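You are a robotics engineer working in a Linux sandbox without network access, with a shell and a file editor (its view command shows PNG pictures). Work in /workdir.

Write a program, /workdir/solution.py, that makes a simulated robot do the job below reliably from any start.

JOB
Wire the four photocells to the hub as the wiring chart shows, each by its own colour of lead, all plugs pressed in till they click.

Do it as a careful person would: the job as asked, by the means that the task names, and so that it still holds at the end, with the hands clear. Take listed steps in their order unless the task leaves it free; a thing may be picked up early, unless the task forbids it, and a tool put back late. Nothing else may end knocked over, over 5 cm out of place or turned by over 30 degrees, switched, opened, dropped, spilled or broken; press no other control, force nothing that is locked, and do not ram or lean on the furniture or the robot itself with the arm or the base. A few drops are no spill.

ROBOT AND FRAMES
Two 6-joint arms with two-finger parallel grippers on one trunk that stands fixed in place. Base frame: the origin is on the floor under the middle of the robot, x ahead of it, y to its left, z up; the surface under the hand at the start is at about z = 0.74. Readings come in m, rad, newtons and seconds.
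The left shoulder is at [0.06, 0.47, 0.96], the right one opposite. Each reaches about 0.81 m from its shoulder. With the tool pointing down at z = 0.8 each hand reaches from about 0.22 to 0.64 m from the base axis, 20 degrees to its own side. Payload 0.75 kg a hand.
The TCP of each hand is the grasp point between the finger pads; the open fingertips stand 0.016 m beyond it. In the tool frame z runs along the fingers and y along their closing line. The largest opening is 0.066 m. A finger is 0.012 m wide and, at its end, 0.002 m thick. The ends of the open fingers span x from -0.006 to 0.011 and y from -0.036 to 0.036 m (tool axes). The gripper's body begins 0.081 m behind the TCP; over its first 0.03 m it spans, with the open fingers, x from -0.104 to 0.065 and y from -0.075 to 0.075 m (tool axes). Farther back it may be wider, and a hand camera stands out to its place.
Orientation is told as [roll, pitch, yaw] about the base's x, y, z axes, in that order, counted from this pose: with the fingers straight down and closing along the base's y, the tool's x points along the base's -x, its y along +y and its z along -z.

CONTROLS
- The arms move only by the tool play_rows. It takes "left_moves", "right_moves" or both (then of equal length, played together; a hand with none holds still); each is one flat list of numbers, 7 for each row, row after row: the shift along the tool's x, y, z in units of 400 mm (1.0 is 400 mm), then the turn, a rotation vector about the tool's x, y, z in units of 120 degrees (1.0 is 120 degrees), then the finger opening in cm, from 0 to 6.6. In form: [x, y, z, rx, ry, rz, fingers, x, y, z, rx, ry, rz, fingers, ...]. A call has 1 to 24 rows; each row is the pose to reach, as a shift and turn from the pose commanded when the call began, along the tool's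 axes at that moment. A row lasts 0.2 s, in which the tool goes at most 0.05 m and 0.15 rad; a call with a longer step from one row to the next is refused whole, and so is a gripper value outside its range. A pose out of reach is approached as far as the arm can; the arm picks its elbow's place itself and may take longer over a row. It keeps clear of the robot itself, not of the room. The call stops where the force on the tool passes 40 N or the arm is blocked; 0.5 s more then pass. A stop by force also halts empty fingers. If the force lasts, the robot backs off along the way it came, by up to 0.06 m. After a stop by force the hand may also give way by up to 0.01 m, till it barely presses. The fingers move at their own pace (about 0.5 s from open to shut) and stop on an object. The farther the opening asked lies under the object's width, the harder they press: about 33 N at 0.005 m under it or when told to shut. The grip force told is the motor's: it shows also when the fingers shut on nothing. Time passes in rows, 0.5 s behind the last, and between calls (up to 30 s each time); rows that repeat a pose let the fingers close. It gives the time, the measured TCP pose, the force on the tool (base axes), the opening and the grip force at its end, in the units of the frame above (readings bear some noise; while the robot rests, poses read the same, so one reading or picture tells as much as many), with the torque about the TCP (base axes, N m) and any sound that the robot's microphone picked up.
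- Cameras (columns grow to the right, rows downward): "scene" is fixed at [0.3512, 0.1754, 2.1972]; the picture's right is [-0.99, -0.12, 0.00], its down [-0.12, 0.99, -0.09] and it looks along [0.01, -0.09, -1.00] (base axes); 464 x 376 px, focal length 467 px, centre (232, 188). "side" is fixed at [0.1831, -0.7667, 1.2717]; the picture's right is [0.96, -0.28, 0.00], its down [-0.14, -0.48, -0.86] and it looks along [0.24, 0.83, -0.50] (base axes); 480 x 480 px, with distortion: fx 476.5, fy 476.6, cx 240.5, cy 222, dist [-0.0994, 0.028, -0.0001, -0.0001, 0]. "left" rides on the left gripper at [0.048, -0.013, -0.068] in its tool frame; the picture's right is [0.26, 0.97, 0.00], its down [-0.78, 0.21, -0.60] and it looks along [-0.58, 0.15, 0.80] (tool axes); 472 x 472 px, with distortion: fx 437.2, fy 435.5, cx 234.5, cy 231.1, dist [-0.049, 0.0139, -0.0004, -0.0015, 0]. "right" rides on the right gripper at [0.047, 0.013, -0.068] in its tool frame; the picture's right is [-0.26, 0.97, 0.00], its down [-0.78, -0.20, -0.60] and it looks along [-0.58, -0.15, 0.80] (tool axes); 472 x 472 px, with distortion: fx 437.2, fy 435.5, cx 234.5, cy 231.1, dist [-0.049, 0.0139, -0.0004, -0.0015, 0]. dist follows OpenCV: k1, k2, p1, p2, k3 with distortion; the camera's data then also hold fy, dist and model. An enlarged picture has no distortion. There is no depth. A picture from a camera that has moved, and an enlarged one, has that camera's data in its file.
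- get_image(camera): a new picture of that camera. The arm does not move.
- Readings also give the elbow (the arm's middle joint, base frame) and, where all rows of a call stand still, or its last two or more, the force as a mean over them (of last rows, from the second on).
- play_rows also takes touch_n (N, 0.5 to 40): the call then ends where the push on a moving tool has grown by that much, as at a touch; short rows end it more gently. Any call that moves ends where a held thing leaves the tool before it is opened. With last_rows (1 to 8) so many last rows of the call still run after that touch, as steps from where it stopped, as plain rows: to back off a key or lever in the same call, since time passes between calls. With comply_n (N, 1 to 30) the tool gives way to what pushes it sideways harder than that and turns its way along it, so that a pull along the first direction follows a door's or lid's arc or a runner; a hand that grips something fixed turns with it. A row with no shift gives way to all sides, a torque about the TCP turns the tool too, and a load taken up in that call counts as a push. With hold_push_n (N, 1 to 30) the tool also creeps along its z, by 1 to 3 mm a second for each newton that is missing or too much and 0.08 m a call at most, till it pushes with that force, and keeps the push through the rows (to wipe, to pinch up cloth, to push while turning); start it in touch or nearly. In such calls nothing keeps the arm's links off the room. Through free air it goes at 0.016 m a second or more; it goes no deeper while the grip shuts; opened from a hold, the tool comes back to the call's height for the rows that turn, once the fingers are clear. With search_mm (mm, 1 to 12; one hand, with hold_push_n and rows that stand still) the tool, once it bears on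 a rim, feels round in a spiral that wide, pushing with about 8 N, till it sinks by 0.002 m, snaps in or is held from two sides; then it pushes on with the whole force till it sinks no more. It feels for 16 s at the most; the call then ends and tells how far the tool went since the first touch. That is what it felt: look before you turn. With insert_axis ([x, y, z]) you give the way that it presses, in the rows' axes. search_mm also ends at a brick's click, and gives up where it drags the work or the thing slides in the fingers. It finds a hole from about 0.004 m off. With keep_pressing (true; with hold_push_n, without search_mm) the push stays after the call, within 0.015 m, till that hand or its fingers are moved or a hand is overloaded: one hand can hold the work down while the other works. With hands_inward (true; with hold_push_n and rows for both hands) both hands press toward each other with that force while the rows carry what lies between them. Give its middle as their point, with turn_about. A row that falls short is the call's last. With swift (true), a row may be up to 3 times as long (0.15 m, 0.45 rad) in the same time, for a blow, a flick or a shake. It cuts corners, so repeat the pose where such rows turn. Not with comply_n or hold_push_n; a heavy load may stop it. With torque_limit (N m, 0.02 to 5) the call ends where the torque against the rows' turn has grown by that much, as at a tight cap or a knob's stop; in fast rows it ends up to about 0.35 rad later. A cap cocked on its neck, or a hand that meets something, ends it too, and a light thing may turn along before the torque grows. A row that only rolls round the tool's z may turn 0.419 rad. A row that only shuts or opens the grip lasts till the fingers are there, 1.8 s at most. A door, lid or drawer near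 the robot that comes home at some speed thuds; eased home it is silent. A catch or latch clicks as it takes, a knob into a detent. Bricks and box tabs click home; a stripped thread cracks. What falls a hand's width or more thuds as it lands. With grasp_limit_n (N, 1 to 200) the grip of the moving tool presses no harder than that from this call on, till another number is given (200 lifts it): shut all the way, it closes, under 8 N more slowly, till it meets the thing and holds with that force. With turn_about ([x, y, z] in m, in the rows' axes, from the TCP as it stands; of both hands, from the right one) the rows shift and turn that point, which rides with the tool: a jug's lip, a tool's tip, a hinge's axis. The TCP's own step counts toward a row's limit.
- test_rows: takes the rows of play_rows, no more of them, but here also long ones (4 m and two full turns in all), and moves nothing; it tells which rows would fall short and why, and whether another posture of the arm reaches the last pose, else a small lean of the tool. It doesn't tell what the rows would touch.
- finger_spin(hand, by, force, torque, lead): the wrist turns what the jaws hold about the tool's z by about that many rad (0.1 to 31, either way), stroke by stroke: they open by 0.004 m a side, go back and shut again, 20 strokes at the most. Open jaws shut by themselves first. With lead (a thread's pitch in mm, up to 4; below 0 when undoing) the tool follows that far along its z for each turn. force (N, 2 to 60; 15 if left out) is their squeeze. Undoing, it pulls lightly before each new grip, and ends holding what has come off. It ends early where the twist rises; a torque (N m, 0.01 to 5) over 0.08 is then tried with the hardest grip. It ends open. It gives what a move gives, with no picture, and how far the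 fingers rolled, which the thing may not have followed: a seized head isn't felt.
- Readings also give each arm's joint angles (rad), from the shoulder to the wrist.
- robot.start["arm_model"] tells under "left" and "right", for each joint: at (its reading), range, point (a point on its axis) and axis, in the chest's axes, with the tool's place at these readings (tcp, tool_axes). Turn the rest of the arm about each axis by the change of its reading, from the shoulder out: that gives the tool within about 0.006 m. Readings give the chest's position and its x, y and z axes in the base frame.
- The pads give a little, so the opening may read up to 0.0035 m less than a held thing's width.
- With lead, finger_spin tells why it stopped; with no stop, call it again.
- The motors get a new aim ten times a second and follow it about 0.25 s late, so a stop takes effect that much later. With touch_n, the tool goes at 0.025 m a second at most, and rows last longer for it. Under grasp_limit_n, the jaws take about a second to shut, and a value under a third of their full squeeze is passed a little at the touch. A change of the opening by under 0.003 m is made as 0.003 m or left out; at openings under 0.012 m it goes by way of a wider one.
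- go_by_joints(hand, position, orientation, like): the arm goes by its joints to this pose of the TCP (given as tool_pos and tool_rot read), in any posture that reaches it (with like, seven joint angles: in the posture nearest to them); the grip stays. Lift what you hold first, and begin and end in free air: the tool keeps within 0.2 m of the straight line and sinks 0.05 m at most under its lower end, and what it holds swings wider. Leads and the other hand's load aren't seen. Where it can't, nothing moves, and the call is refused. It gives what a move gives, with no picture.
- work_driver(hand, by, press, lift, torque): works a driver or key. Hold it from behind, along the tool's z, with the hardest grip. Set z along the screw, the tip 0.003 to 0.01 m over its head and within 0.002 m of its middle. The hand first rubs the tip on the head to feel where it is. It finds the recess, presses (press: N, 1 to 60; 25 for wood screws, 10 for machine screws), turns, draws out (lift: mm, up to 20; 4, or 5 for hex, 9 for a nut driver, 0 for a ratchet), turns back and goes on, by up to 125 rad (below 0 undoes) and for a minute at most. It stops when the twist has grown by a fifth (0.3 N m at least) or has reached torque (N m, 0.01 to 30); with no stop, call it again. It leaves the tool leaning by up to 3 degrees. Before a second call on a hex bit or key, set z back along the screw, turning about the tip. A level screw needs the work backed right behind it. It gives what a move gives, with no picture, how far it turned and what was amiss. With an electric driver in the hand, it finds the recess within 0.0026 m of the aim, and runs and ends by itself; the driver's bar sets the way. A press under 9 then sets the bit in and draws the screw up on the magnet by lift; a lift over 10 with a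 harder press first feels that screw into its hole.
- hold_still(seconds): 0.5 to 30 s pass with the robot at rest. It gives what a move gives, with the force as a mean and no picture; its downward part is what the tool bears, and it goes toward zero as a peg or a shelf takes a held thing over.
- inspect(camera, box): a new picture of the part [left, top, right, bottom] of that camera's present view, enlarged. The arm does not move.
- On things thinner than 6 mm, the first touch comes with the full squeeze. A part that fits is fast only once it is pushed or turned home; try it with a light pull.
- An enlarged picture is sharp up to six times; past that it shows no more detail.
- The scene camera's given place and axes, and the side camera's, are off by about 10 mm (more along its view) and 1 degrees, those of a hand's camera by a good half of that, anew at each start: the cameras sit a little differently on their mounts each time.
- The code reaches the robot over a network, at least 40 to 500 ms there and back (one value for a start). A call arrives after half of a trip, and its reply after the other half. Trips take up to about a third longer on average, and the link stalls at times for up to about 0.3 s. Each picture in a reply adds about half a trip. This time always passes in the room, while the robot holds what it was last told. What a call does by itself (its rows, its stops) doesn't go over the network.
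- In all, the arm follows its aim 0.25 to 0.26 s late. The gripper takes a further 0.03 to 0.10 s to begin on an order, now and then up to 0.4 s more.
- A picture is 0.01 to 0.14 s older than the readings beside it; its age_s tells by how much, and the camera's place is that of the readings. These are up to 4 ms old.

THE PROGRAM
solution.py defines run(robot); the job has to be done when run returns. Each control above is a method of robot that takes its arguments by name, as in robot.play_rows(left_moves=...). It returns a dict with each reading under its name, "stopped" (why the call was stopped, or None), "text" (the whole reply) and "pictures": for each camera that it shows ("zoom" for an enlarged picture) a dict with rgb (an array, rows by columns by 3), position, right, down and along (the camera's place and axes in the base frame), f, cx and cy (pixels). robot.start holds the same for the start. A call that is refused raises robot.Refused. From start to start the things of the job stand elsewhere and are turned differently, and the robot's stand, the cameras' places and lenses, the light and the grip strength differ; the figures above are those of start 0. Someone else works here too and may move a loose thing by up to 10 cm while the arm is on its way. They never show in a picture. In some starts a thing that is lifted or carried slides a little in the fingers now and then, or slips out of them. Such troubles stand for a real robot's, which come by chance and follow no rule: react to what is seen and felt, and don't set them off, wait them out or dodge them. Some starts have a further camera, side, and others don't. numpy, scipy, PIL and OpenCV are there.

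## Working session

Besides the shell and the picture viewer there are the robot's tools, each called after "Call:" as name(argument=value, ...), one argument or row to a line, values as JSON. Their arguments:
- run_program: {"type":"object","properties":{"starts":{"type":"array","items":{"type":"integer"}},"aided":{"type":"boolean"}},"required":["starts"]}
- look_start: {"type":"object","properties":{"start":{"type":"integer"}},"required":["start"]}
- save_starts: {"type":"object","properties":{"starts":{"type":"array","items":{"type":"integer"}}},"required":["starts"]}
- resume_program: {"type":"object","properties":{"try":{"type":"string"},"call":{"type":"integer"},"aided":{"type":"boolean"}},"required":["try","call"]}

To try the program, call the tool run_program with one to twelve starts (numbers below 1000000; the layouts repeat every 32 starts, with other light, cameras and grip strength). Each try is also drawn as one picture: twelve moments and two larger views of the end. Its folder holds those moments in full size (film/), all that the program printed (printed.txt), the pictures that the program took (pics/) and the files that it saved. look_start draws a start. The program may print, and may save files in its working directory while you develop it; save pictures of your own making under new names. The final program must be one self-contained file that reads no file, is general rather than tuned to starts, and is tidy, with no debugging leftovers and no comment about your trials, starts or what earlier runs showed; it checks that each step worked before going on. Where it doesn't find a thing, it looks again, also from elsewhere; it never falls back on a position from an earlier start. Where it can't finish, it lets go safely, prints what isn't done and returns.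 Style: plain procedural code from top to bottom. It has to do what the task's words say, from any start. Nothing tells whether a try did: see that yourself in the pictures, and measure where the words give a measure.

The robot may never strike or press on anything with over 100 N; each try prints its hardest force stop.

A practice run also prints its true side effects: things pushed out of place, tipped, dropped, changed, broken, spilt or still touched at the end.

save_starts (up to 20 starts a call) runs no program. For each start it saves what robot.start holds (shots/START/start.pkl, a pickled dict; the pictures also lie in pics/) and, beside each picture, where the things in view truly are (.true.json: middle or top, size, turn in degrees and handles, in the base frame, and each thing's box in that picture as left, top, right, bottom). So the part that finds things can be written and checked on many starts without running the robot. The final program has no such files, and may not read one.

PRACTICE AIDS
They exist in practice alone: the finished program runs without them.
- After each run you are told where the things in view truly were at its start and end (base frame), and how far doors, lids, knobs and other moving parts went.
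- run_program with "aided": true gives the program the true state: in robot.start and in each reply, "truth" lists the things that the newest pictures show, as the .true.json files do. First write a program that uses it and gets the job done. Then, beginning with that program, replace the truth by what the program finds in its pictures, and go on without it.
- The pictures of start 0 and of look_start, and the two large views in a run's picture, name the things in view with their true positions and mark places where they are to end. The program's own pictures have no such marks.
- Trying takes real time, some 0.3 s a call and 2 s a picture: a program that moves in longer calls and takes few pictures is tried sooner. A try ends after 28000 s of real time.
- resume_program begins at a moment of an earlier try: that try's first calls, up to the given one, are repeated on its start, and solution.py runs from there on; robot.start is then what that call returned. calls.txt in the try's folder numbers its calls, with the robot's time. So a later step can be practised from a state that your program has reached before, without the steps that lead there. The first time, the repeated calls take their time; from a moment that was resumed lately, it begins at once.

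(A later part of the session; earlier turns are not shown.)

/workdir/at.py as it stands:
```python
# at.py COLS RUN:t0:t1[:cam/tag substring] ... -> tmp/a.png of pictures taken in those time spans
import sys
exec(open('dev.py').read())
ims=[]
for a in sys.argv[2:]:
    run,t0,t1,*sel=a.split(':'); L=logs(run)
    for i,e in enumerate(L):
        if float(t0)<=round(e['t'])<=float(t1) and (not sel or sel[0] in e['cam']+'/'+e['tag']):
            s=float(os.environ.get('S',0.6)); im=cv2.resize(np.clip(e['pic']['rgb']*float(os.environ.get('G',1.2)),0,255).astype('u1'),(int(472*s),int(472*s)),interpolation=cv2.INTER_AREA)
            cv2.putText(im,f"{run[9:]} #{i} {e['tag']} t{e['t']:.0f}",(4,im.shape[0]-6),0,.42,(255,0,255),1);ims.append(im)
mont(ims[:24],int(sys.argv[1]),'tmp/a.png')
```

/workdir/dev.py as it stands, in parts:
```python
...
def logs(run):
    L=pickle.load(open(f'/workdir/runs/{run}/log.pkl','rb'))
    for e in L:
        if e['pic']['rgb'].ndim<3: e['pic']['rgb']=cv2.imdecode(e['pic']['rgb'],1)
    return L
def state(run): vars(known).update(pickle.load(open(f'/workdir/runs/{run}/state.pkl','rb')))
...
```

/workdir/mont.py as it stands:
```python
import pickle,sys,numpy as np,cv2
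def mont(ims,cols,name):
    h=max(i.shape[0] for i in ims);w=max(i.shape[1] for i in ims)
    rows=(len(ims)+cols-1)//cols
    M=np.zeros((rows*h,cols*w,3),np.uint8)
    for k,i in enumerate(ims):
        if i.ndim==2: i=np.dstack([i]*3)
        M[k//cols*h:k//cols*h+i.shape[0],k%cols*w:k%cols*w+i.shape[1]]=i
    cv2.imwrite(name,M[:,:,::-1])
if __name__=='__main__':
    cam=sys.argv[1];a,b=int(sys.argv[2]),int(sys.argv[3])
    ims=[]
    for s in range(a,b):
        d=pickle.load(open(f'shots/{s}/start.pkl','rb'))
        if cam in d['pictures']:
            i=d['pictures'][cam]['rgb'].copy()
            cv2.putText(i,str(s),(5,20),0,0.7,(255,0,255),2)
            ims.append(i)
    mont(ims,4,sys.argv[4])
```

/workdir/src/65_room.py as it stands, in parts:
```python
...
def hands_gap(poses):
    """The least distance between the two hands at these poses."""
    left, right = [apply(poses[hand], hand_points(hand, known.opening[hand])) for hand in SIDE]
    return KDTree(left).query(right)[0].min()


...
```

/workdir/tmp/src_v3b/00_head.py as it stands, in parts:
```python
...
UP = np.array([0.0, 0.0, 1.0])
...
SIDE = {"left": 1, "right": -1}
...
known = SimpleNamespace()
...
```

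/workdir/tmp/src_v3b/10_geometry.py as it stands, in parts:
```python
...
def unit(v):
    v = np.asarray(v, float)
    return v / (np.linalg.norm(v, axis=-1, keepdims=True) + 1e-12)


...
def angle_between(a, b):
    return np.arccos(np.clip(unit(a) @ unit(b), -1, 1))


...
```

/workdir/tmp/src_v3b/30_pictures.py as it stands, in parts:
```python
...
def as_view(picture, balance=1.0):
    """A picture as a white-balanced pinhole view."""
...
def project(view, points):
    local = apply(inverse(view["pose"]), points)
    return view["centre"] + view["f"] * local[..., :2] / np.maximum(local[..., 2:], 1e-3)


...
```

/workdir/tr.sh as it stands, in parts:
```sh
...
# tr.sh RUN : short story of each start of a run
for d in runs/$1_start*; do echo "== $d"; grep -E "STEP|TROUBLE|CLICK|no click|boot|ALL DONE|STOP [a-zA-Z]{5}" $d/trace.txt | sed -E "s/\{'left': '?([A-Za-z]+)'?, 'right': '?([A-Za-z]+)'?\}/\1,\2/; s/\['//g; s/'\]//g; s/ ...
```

View /workdir/tmp/a.png

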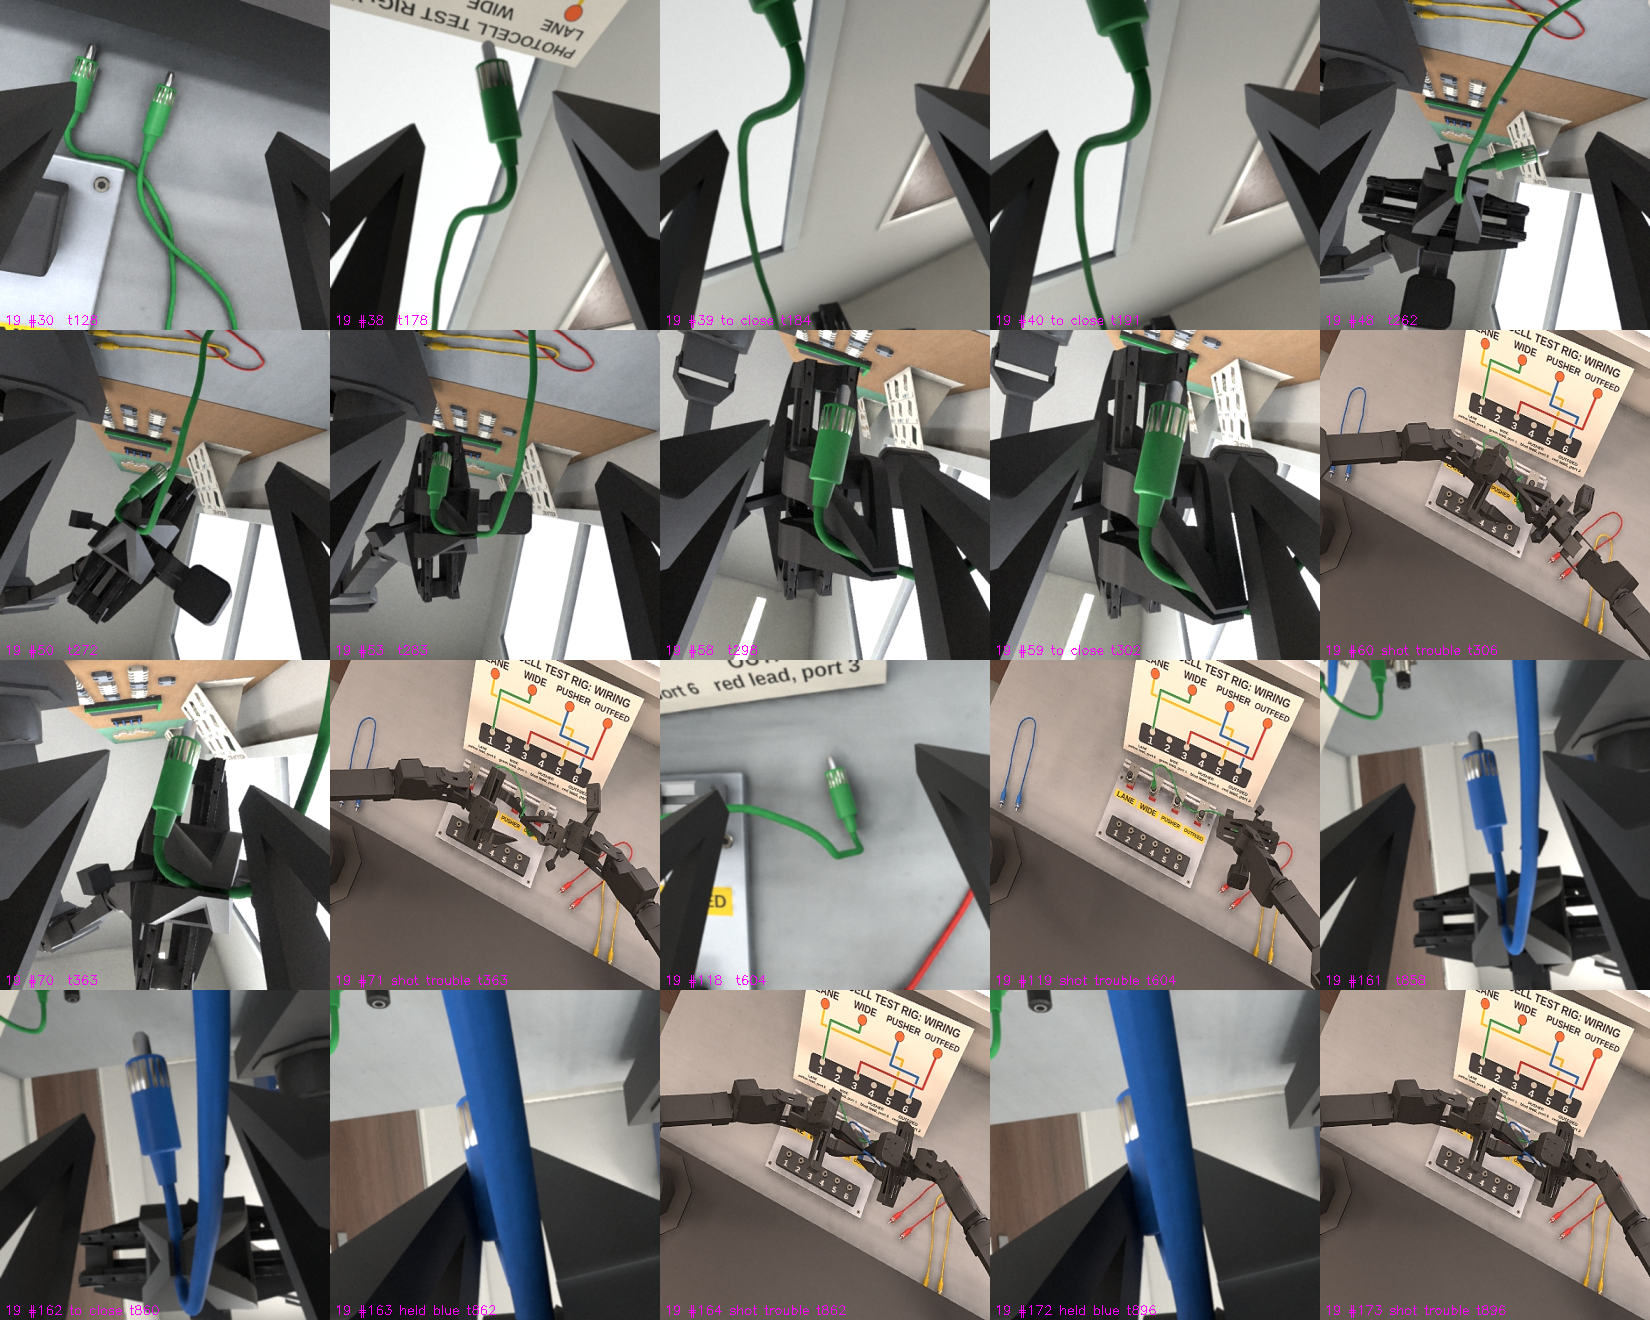

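```bash
cd /workdir && grep -vE "  press|FELT|HEARD None STOP stopped in row [0-9]+ \((left|right) hand\): the force on the tool changed| grip | hanging" runs/036_start24/trace.txt | awk '($1>=430 && $1<=1090)||$1>1870' | cut -c1-190 | sed -E "s/\{'left': '?([A-Za-z]+)'?, 'right': '?([A-Za-z]+)'?\}/\1,\2/"; grep -E "hanging" runs/036_start24/trace.txt | awk '$1>1980' | awk 'NR%6==0'; grep -E "hanging|drop|STEP|gap|pick|TROUB" runs/036_start19/trace.txt | awk '$1>1990' | awk '!/hanging/ || NR%5==0' | cut -c1-130 |  sed -E "s/\{'left': '?([A-Za-z]+)'?, 'right': '?([A-Za-z]+)'?\}/\1,\2/"
```

```text
451 STEP red ['right'] None,None ['OUTFEED', 'port 3']
451 pick right plug [ 0.3556 -0.1231  0.7463] [-0.766   0.6428  0.    ] 1.9
458 pick right plug [ 0.3554 -0.1215  0.7463] [-0.766   0.6428  0.    ] 1.9
462 pick error [-0.0006  0.0016  0.0009] [1.3, 2.5, 3.7]
463 pick error [-0.0004  0.0018  0.0006] [-8.1, -3.4, 6.2]
472 STEP red ['right'] None,plug ['OUTFEED', 'port 3']
525 drop plug [-0.0327  0.0215  0.3598]
529 gap 0.138
530 STEP red ['right'] neck,plug ['OUTFEED', 'port 3']
538 held [ 2.8944  0.4032 12.557 ] [ 0.7756 -0.0036  0.6312] tip moved [-2.2516  0.3137  1.1736] 0.791
538 hold 0.006 0.565
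538 plug in right OUTFEED 15.0 0.565
546 held [ 3.0734  0.3639 12.4032] [ 0.7714 -0.0004  0.6363] tip moved [ 0.0755  0.0394 -0.0271] 0.8
547 tip error [ 0.1895 -0.4751  5.1299]
549 tip error [ 0.3123 -0.0217 -0.1514] [0.0, 0.4, 2.2]
550 tip error [ 0.5412  0.0778 -1.1019] [-0.5, -0.1, 3.4]
571 held [ 2.4927  0.3564 12.2192] [0.7368 0.0076 0.6761] tip moved [-1.447   0.1933  0.8105] 0.876
571 no click [-0.0682  0.4219 -7.6396]
588 held [ 2.646   0.3694 12.1718] [ 0.7877 -0.0055  0.616 ] tip moved [ 1.4264 -0.3132 -1.5491] 0.776
630 held [ 0.5243  0.1815 13.8025] [0.3363 0.0049 0.9418] tip moved [-13.408    0.0704   9.7744] 0.711
635 TROUBLE the right hand does not get to its place
636 STEP red ['left'] neck,plug ['OUTFEED', 'port 3']
663 HEARD None STOP stopped in row 9 (right hand): the arm was blocked; the commanded pose is now the measured one
676 TROUBLE a cord holds the right hand back
714 STEP red ['left'] neck,None ['OUTFEED', 'port 3']
758 drop neck [-0.0327 -0.0015  0.3495]
762 gap 0.115
764 STEP red ['left'] neck,neck ['OUTFEED', 'port 3']
775 STEP red ['left'] None,neck ['OUTFEED', 'port 3']
799 drop cord [ 0.0214 -0.0287  0.3284]
800 gap 0.151
801 STEP red ['left'] plug,cord ['OUTFEED', 'port 3']
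812 STEP red ['left'] plug,None ['OUTFEED', 'port 3']
833 drop plug [ 0.0237 -0.004   0.3173]
837 gap 0.175
838 STEP red ['left'] plug,neck ['OUTFEED', 'port 3']
846 held [ 7.0867 -0.1716 11.0793] [0.7969 0.005  0.6041] tip moved [-1.0817 -0.0477  0.3753] 0.714
846 hold 0.009 0.334
846 plug in left OUTFEED -25.0 0.334
853 held [ 7.1381 -0.1996 11.1012] [0.8034 0.0054 0.5955] tip moved [ 0.2132 -0.017  -0.194 ] 0.847
857 tip error [ 1.6259 -0.169   6.3394]
858 tip error [ 0.6288 -0.6767  4.0294] [-0.9, -0.4, 3.0]
860 tip error [ 0.0738 -0.2667 -0.9819] [-3.3, 4.2, 4.6]
868 HEARD snap STOP None
870 CLICK OUTFEED [0. 0.] 0
895 TROUBLE a cord holds the left hand back
928 STEP red ['left', 'right'] None,None ['port 3']
990 HEARD None STOP stopped in row 6 (left hand): the force on the tool passed its limit at 40 N (the readings are from after the stop); the commanded pose is now the measured one
990 TROUBLE stopped in row 6 (left hand): the force on the tool passed its limit at 40 N (the readings are from after the stop); the commanded pose is now the measured one
991 STEP red ['left', 'right'] plug,None ['port 3']
991 plug in left port 3 -10.0 0.791
1008 TROUBLE the left hand has lost the lead
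1024 STEP red ['right'] None,None ['port 3']
1084 HEARD None STOP stopped in row 4 (left hand): the force on the tool passed its limit at 40 N (the readings are from after the stop); the commanded pose is now the measured one
1084 TROUBLE stopped in row 4 (left hand): the force on the tool passed its limit at 40 N (the readings are from after the stop); the commanded pose is now the measured one
1086 HEARD None STOP stopped in row 3 (left hand): the force on the tool passed its limit at 40 N (the readings are from after the stop); the commanded pose is now the measured one
1876 HEARD pop STOP None
1879 STEP red ['left'] plug,None ['OUTFEED', 'port 3']
1935 drop plug [0.0239 0.0137 0.3422]
1937 gap 0.238
1939 STEP red ['left'] plug,neck ['OUTFEED', 'port 3']
1950 held [ 5.1823 -0.2649 10.7421] [0.8613 0.0086 0.508 ] tip moved [ 0.8694 -0.0499 -4.1762] 0.791
1950 hold 0.008 -0.024
1953 STEP red ['left'] None,neck ['OUTFEED', 'port 3']
1990 drop neck [-0.0112 -0.0331  0.3518]
1990 TROUBLE the red plug hangs out of reach
2009 STEP red ['left'] None,neck ['OUTFEED', 'port 3']
2047 drop neck [-0.0093 -0.0345  0.352 ]
2047 TROUBLE the red plug hangs out of reach
2067 STEP red ['left'] None,neck ['OUTFEED', 'port 3']
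2104 drop neck [-0.0092 -0.0341  0.352 ]
2104 TROUBLE the red plug hangs out of reach
2022 hanging [ 0.3189 -0.0013  0.9965] [ 0.0691 -0.7114 -0.6994] 0.99091727 0.997
2078 hanging [0.32   0.0005 0.9974] [ 0.0768 -0.7193 -0.6905] 0.98453784 0.975
2104 hanging [0.3077 0.0029 0.9982] [ 0.2062 -0.7365 -0.6442] 1.0 0.978
1992 STEP green ['left', 'right'] plug,None ['WIDE', 'port 1']
2052 hanging [0.3288 0.0052 1.001 ] [ 0.837  -0.3365 -0.4315] 0.77092564 0.943
2059 drop plug [-0.0298  0.0248  0.3489]
2063 gap 0.262
2070 gap 0.253
2076 gap 0.267
2098 STEP green ['left', 'right'] plug,None ['WIDE', 'port 1']
2115 hanging [0.3366 0.0108 1.0001] [ 0.7541 -0.4455 -0.4825] 0.7378686 0.943
2131 drop plug [-0.0305  0.0225  0.3492]
2135 gap 0.261
2142 gap 0.253
2150 gap 0.268
2171 STEP green ['left', 'right'] plug,None ['WIDE', 'port 1']
2200 hanging [0.3293 0.0085 1.0003] [ 0.8528 -0.3147 -0.4166] 0.7689214 0.942
2203 drop plug [-0.0307  0.0225  0.3487]
2208 gap 0.26
2214 gap 0.252
2221 gap 0.267
2264 STEP green ['left', 'right'] None,None ['WIDE', 'port 1']
2264 pick left plug [0.4056 0.3844 0.7463] [0.866 0.5   0.   ] 1.9
2278 pick left plug [0.4043 0.3839 0.7463] [0.766  0.6428 0.    ] 1.9
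2284 pick error [ 0.0009 -0.0012  0.0001] [-4.1, 2.1, 3.5]
2285 pick error [ 0.001  -0.001  -0.0008] [-4.9, 0.4, 8.7]
2291 STEP green ['left', 'right'] plug,None ['WIDE', 'port 1']
2315 hanging [0.3413 0.027  1.0032] [ 0.5509  0.5699 -0.6097] 0.66777015 0.924
2330 drop plug [-0.0344  0.0024  0.3415]
2334 gap 0.261
2336 STEP green ['left', 'right'] plug,neck ['WIDE', 'port 1']
2400 STEP green ['left', 'right'] None,neck ['port 1']
2413 hanging [0.3172 0.0104 0.9785] [-0.0226  0.401  -0.9158] 0.76505995 0.985
2431 hanging [ 0.3152 -0.0054  0.982 ] [-0.0545  0.1519 -0.9869] 0.8792281 0.921
2434 drop neck [0.0052 0.0038 0.0533]
2437 gap 0.01
2439 STEP green ['left', 'right'] plug,neck ['port 1']
2448 TROUBLE stopped in row 4 (right hand): the force on the tool passed its limit at 40 N (the readings are from after the stop) 
```

```bash
cd /workdir && awk '$1>=549 && $1<=572' runs/036_start24/trace.txt | cut -c1-120; S=0.7 python at.py 5 036_start24:546:636 036_start24:990:990:troub 036_start24:1084:1084:troub  036_start24:1990:1990 036_start19:2063:2063 036_start19:2448:2448
```

```text
549 tip error [ 0.3123 -0.0217 -0.1514] [0.0, 0.4, 2.2]
550 tip error [ 0.5412  0.0778 -1.1019] [-0.5, -0.1, 3.4]
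553   press 4 [-0.1 -0.2 -3.1] [1.5, 2.5, 6.4] None
556   press 8 [-0.3 -0.4 -3.9] [1.4, 1.3, 10.3] None
558   press 11 [-0.9 -0.5 -5.3] [2.6, 2.2, 13.3] None
561   press 14 [-0.9 -0.7 -5.7] [1.7, 1.7, 17.0] None
564   press 17 [-1.  -0.8 -5.8] [0.2, -0.6, 20.1] None
567   press 20 [-2.2 -1.  -6.7] [1.0, 0.1, 23.7] None
569   press 20 [-2.2 -0.9 -6.9] [-2.3, -1.2, 23.0] None
571 grip right plug 11.6 30.7
571 held [ 2.4927  0.3564 12.2192] [0.7368 0.0076 0.6761] tip moved [-1.447   0.1933  0.8105] 0.876
571 no click [-0.0682  0.4219 -7.6396]
```

View /workdir/tmp/a.png

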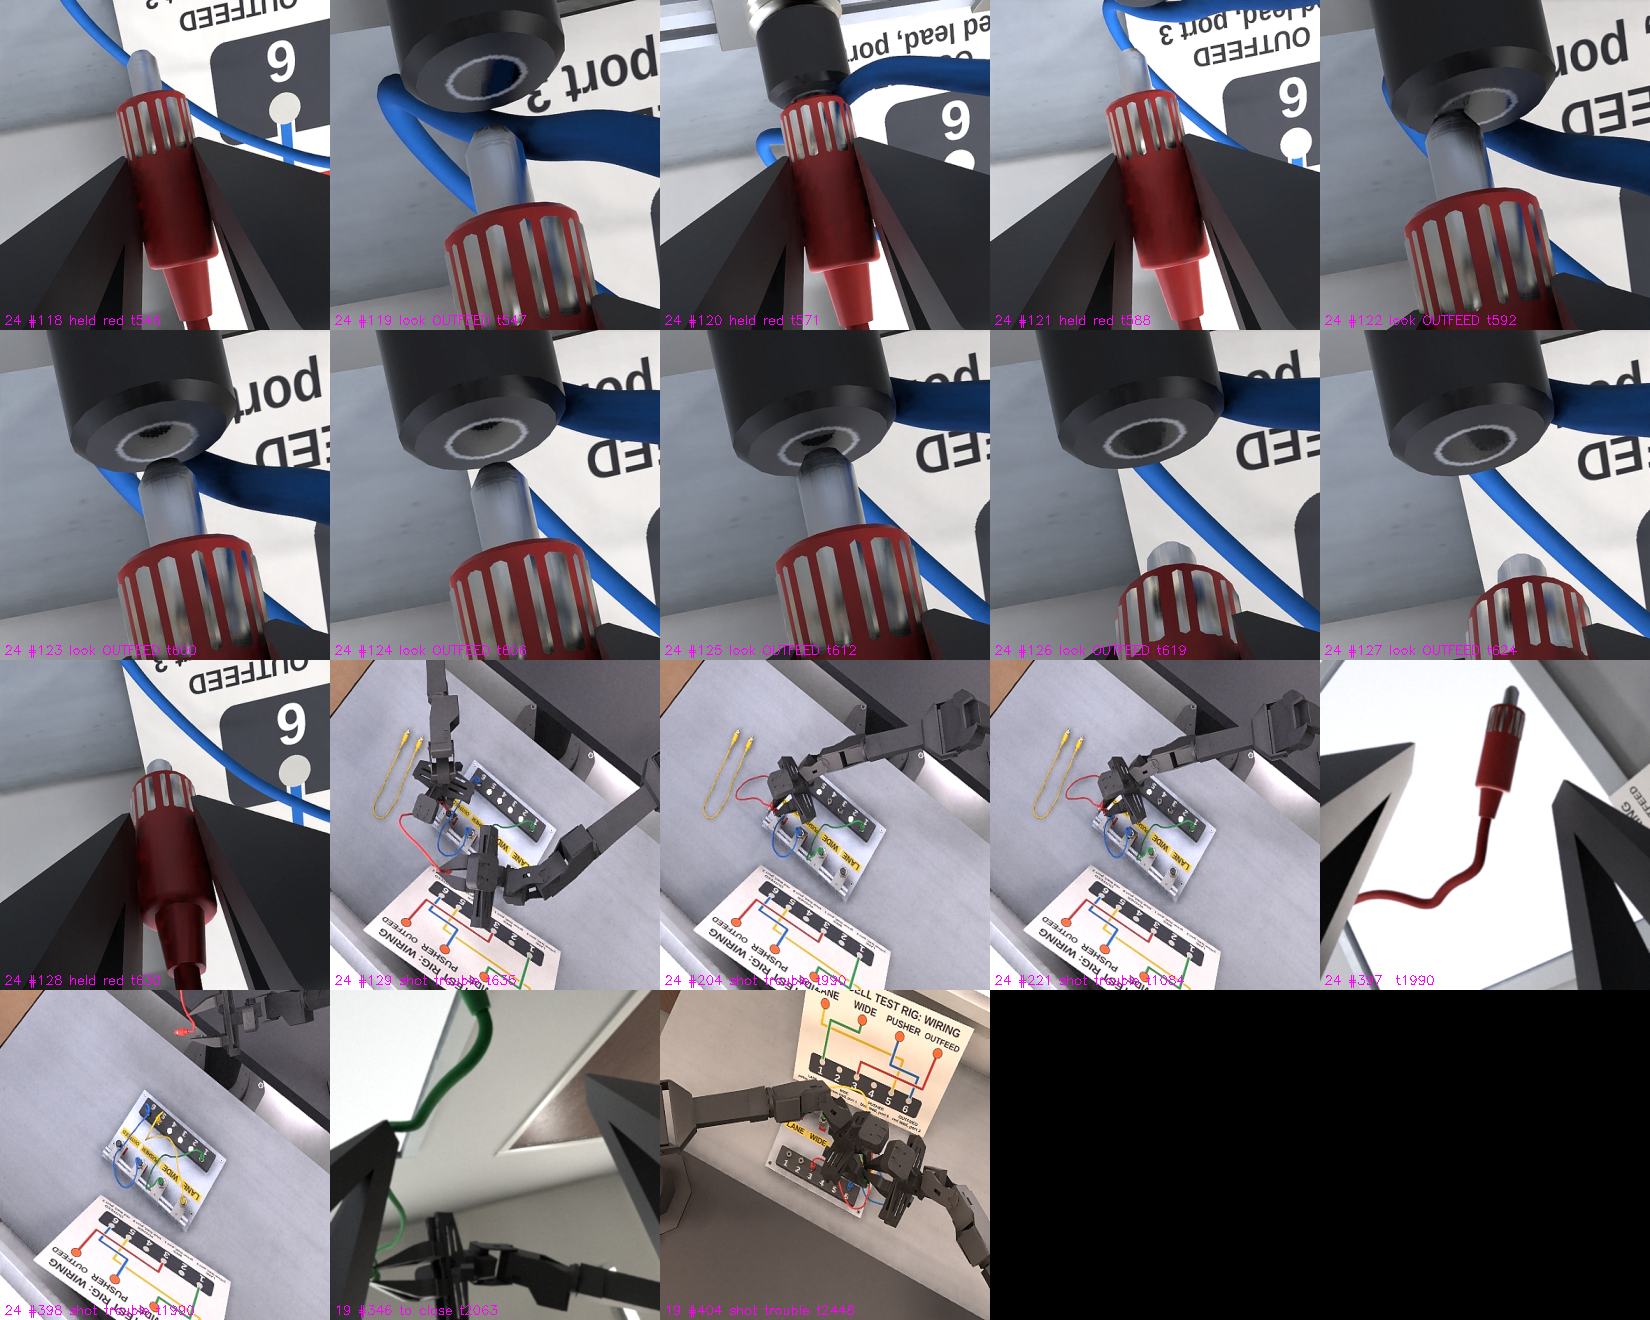

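```bash
cd /workdir
cat > tmp/neck.py <<'E'
exec(open('dev.py').read())
import re
ims=[]
for d in sorted(glob.glob('runs/036_start*')+glob.glob('runs/029_start*')):
    lines=open(d+'/trace.txt').read().split('\n'); run=d[5:]; L=None; cases=[]
    for i,l in enumerate(lines):
        if ' drop ' in l:
            dz=float(re.findall(r'-?\d+\.\d*(?:e-?\d+)?',l)[-1])
            if dz<0.2: continue
            hs=[x for x in lines[i-16:i] if ' hanging ' in x][-1]
            v=[float(x) for x in re.findall(r'-?\d+\.\d*(?:e-?\d+)?',hs)]; t=int(hs.split()[0])
            if v[5]>-0.9: cases.append((t,np.array(v[:3]),np.array(v[3:6])))
    if not cases: continue
    state(run); L=logs(run); last=None
    for t,c,a in cases:
        if last is not None and np.linalg.norm(a-last)<0.25: continue
        last=a
        es=[e for e in L if t-16<=round(e['t'])<=t and e['cam'] in SIDE and e['tag']=='']
        e=es[0] if len(es)<4 else es[-4]; h=e['cam']; v=as_view(e['pic']); v['pose']=e['tool'][h]@known.mount[h]
        im=np.clip(v['rgb']*1.1,0,255).astype('u1').copy()
        for k in range(0,13):
            p=project(v,c+0.01*k*UP); cv2.circle(im,tuple(p.astype(int)),4 if k in(0,6,9) else 2,(255,0,255),-1)
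        p=project(v,c-0.055*unit(a-0.3*UP)); cv2.circle(im,tuple(p.astype(int)),5,(0,255,255),2)
        im=cv2.resize(im,(300,300),interpolation=cv2.INTER_AREA); cv2.putText(im,f'{run} t{t} {np.degrees(angle_between(a,-UP)):.0f}',(4,294),0,.45,(255,0,255),1); ims.append(im)
print(len(ims)); mont(ims[:24],6,'tmp/a.png')
E
python tmp/neck.py
```

```text
12
```

View /workdir/tmp/a.png

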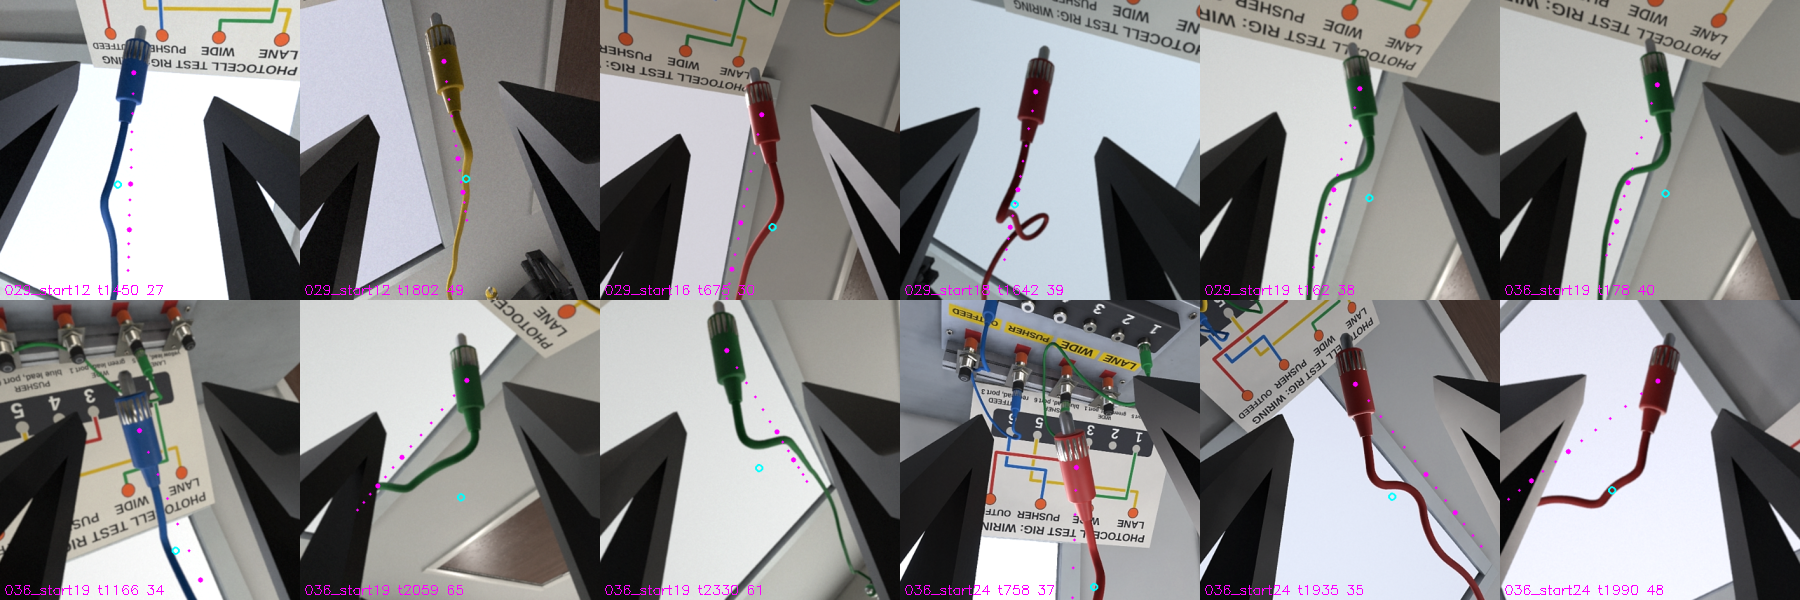

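```bash
cd /workdir && cat > tmp/q.py <<'E'
exec(open('dev.py').read())
state('036_start19'); L=logs('036_start19')
for e in L:
    if 2436<=e['t']<=2449:
        print(e['t'],e['cam'],e['tag'],[(h,e['tool'][h][:3,3],e['tool'][h][:3,2].round(2),e['tool'][h][:3,0].round(2),e['width'][h]) for h in SIDE],hands_gap(e['tool']))
E
python tmp/q.py; awk '$1>=2405 && $1<=2450' runs/036_start19/trace.txt | grep -E "offer|hold|held|HEARD"|cut -c1-150; grep -B12 -A1 "no click" runs/036_start12/trace.txt | cut -c1-120;  grep -B10 -A1 "1264 no click" runs/036_start24/trace.txt | cut -c1-120; S=0.6 python at.py 6 036_start12:985:1100:look 036_start24:1238:1340:look 036_start19:2437:2449
```

```text
2437.0 left to close [('left', array([ 0.3174, -0.0019,  0.9958]), array([-0.25, -0.66, -0.71]), array([-0.12,  0.75, -0.65]), 0.0459), ('right', array([ 0.3207, -0.0015,  1.0365]), array([ 0.1 ,  0.79, -0.61]), array([ 0.01, -0.61, -0.79]), 0.0023)] 0.002571568942174391
2439.0 left held green [('left', array([ 0.3153, -0.0044,  0.9967]), array([-0.25, -0.66, -0.71]), array([-0.12,  0.74, -0.66]), 0.0119), ('right', array([ 0.3231, -0.003 ,  1.0365]), array([ 0.11,  0.78, -0.61]), array([ 0.01, -0.62, -0.79]), 0.002)] 0.001714320601093838
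2448.0 scene shot trouble [('left', array([ 0.2786, -0.0348,  1.0155]), array([-0.29, -0.69, -0.67]), array([-0.06,  0.71, -0.7 ]), 0.0096), ('right', array([ 0.2887, -0.0352,  1.058 ]), array([ 0.03,  0.78, -0.63]), array([-0.01, -0.63, -0.78]), 0.0089)] 0.002634053074719631
2413 offer -95.0 [-24.  -1.   0.] 0.869
2421 offer -95.0 [0. 0. 0.] 0.749
2439 held [11.4086 -0.3062 14.3232] [ 0.7994 -0.0139  0.6006] tip moved [ 3.4501 -0.653   3.0484] 0.874
2439 hold 0.009 0.805
2448 HEARD None STOP stopped in row 4 (right hand): the force on the tool passed its limit at 40 N (the readings are from after the stop) (hand on the
986 tip error [-1.2548 -0.4837  3.9149]
988 tip error [-0.4676  1.4678  1.0834] [-2.4, 5.7, 2.4]
990 tip error [ 1.6039 -1.2826  0.6452] [-3.7, 10.2, 2.8]
993   press 4 [-0.   0.2 -4.2] [-0.4, -0.3, 4.5] None
996   press 8 [-0.1  0.2 -5.8] [-2.1, 4.8, 8.7] None
999   press 11 [-0.3  0.2 -6.9] [-0.2, -1.2, 10.2] None
1003   press 14 [-0.2  0.4 -7.7] [-0.1, 1.2, 12.7] None
1006   press 17 [-0.3  0.4 -8.2] [1.0, -2.0, 16.6] None
1009   press 20 [-0.2  0.4 -8.3] [3.6, -8.5, 18.0] None
1012   press 20 [-0.3  0.6 -8.3] [3.9, -7.6, 17.3] None
1014 grip left plug 11.7 32.9
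1014 held [ 6.0777 -0.07   12.1455] [ 0.8039 -0.0047  0.5947] tip moved [ 0.8807 -0.0949 -1.1033] 0.69
1014 no click [ 0.1378 -0.0672 -7.5571]
1038 grip left plug 11.4 32.9
1243 tip error [-0.2663  0.7127 -2.5929] [-7.4, 10.3, 6.6]
1246   press 4 [ 0.  -1.4 -2.4] [-3.4, 5.3, 8.0] None
1249   press 8 [ 0.4 -1.6 -2.7] [-1.6, 2.3, 11.1] None
1252   press 11 [ 0.4 -1.4 -3. ] [-2.2, 2.6, 13.0] None
1254   press 14 [ 0.7 -1.4 -3.7] [-0.2, 0.4, 14.5] None
1257   press 17 [ 0.7 -1.3 -4.2] [0.5, 1.0, 20.6] None
1260   press 20 [ 0.3 -1.1 -4.7] [2.0, -0.7, 20.8] None
1263   press 20 [ 0.6 -0.8 -5.2] [1.8, -1.0, 20.3] None
1264 grip left plug 11.3 31.0
1264 held [ 4.9327 -0.5272 11.4202] [0.7997 0.0002 0.6004] tip moved [ 0.3624 -0.0573 -1.389 ] 0.887
1264 no click [-0.1034  0.9818 -7.0486]
1287 grip left plug 11.6 31.2
```

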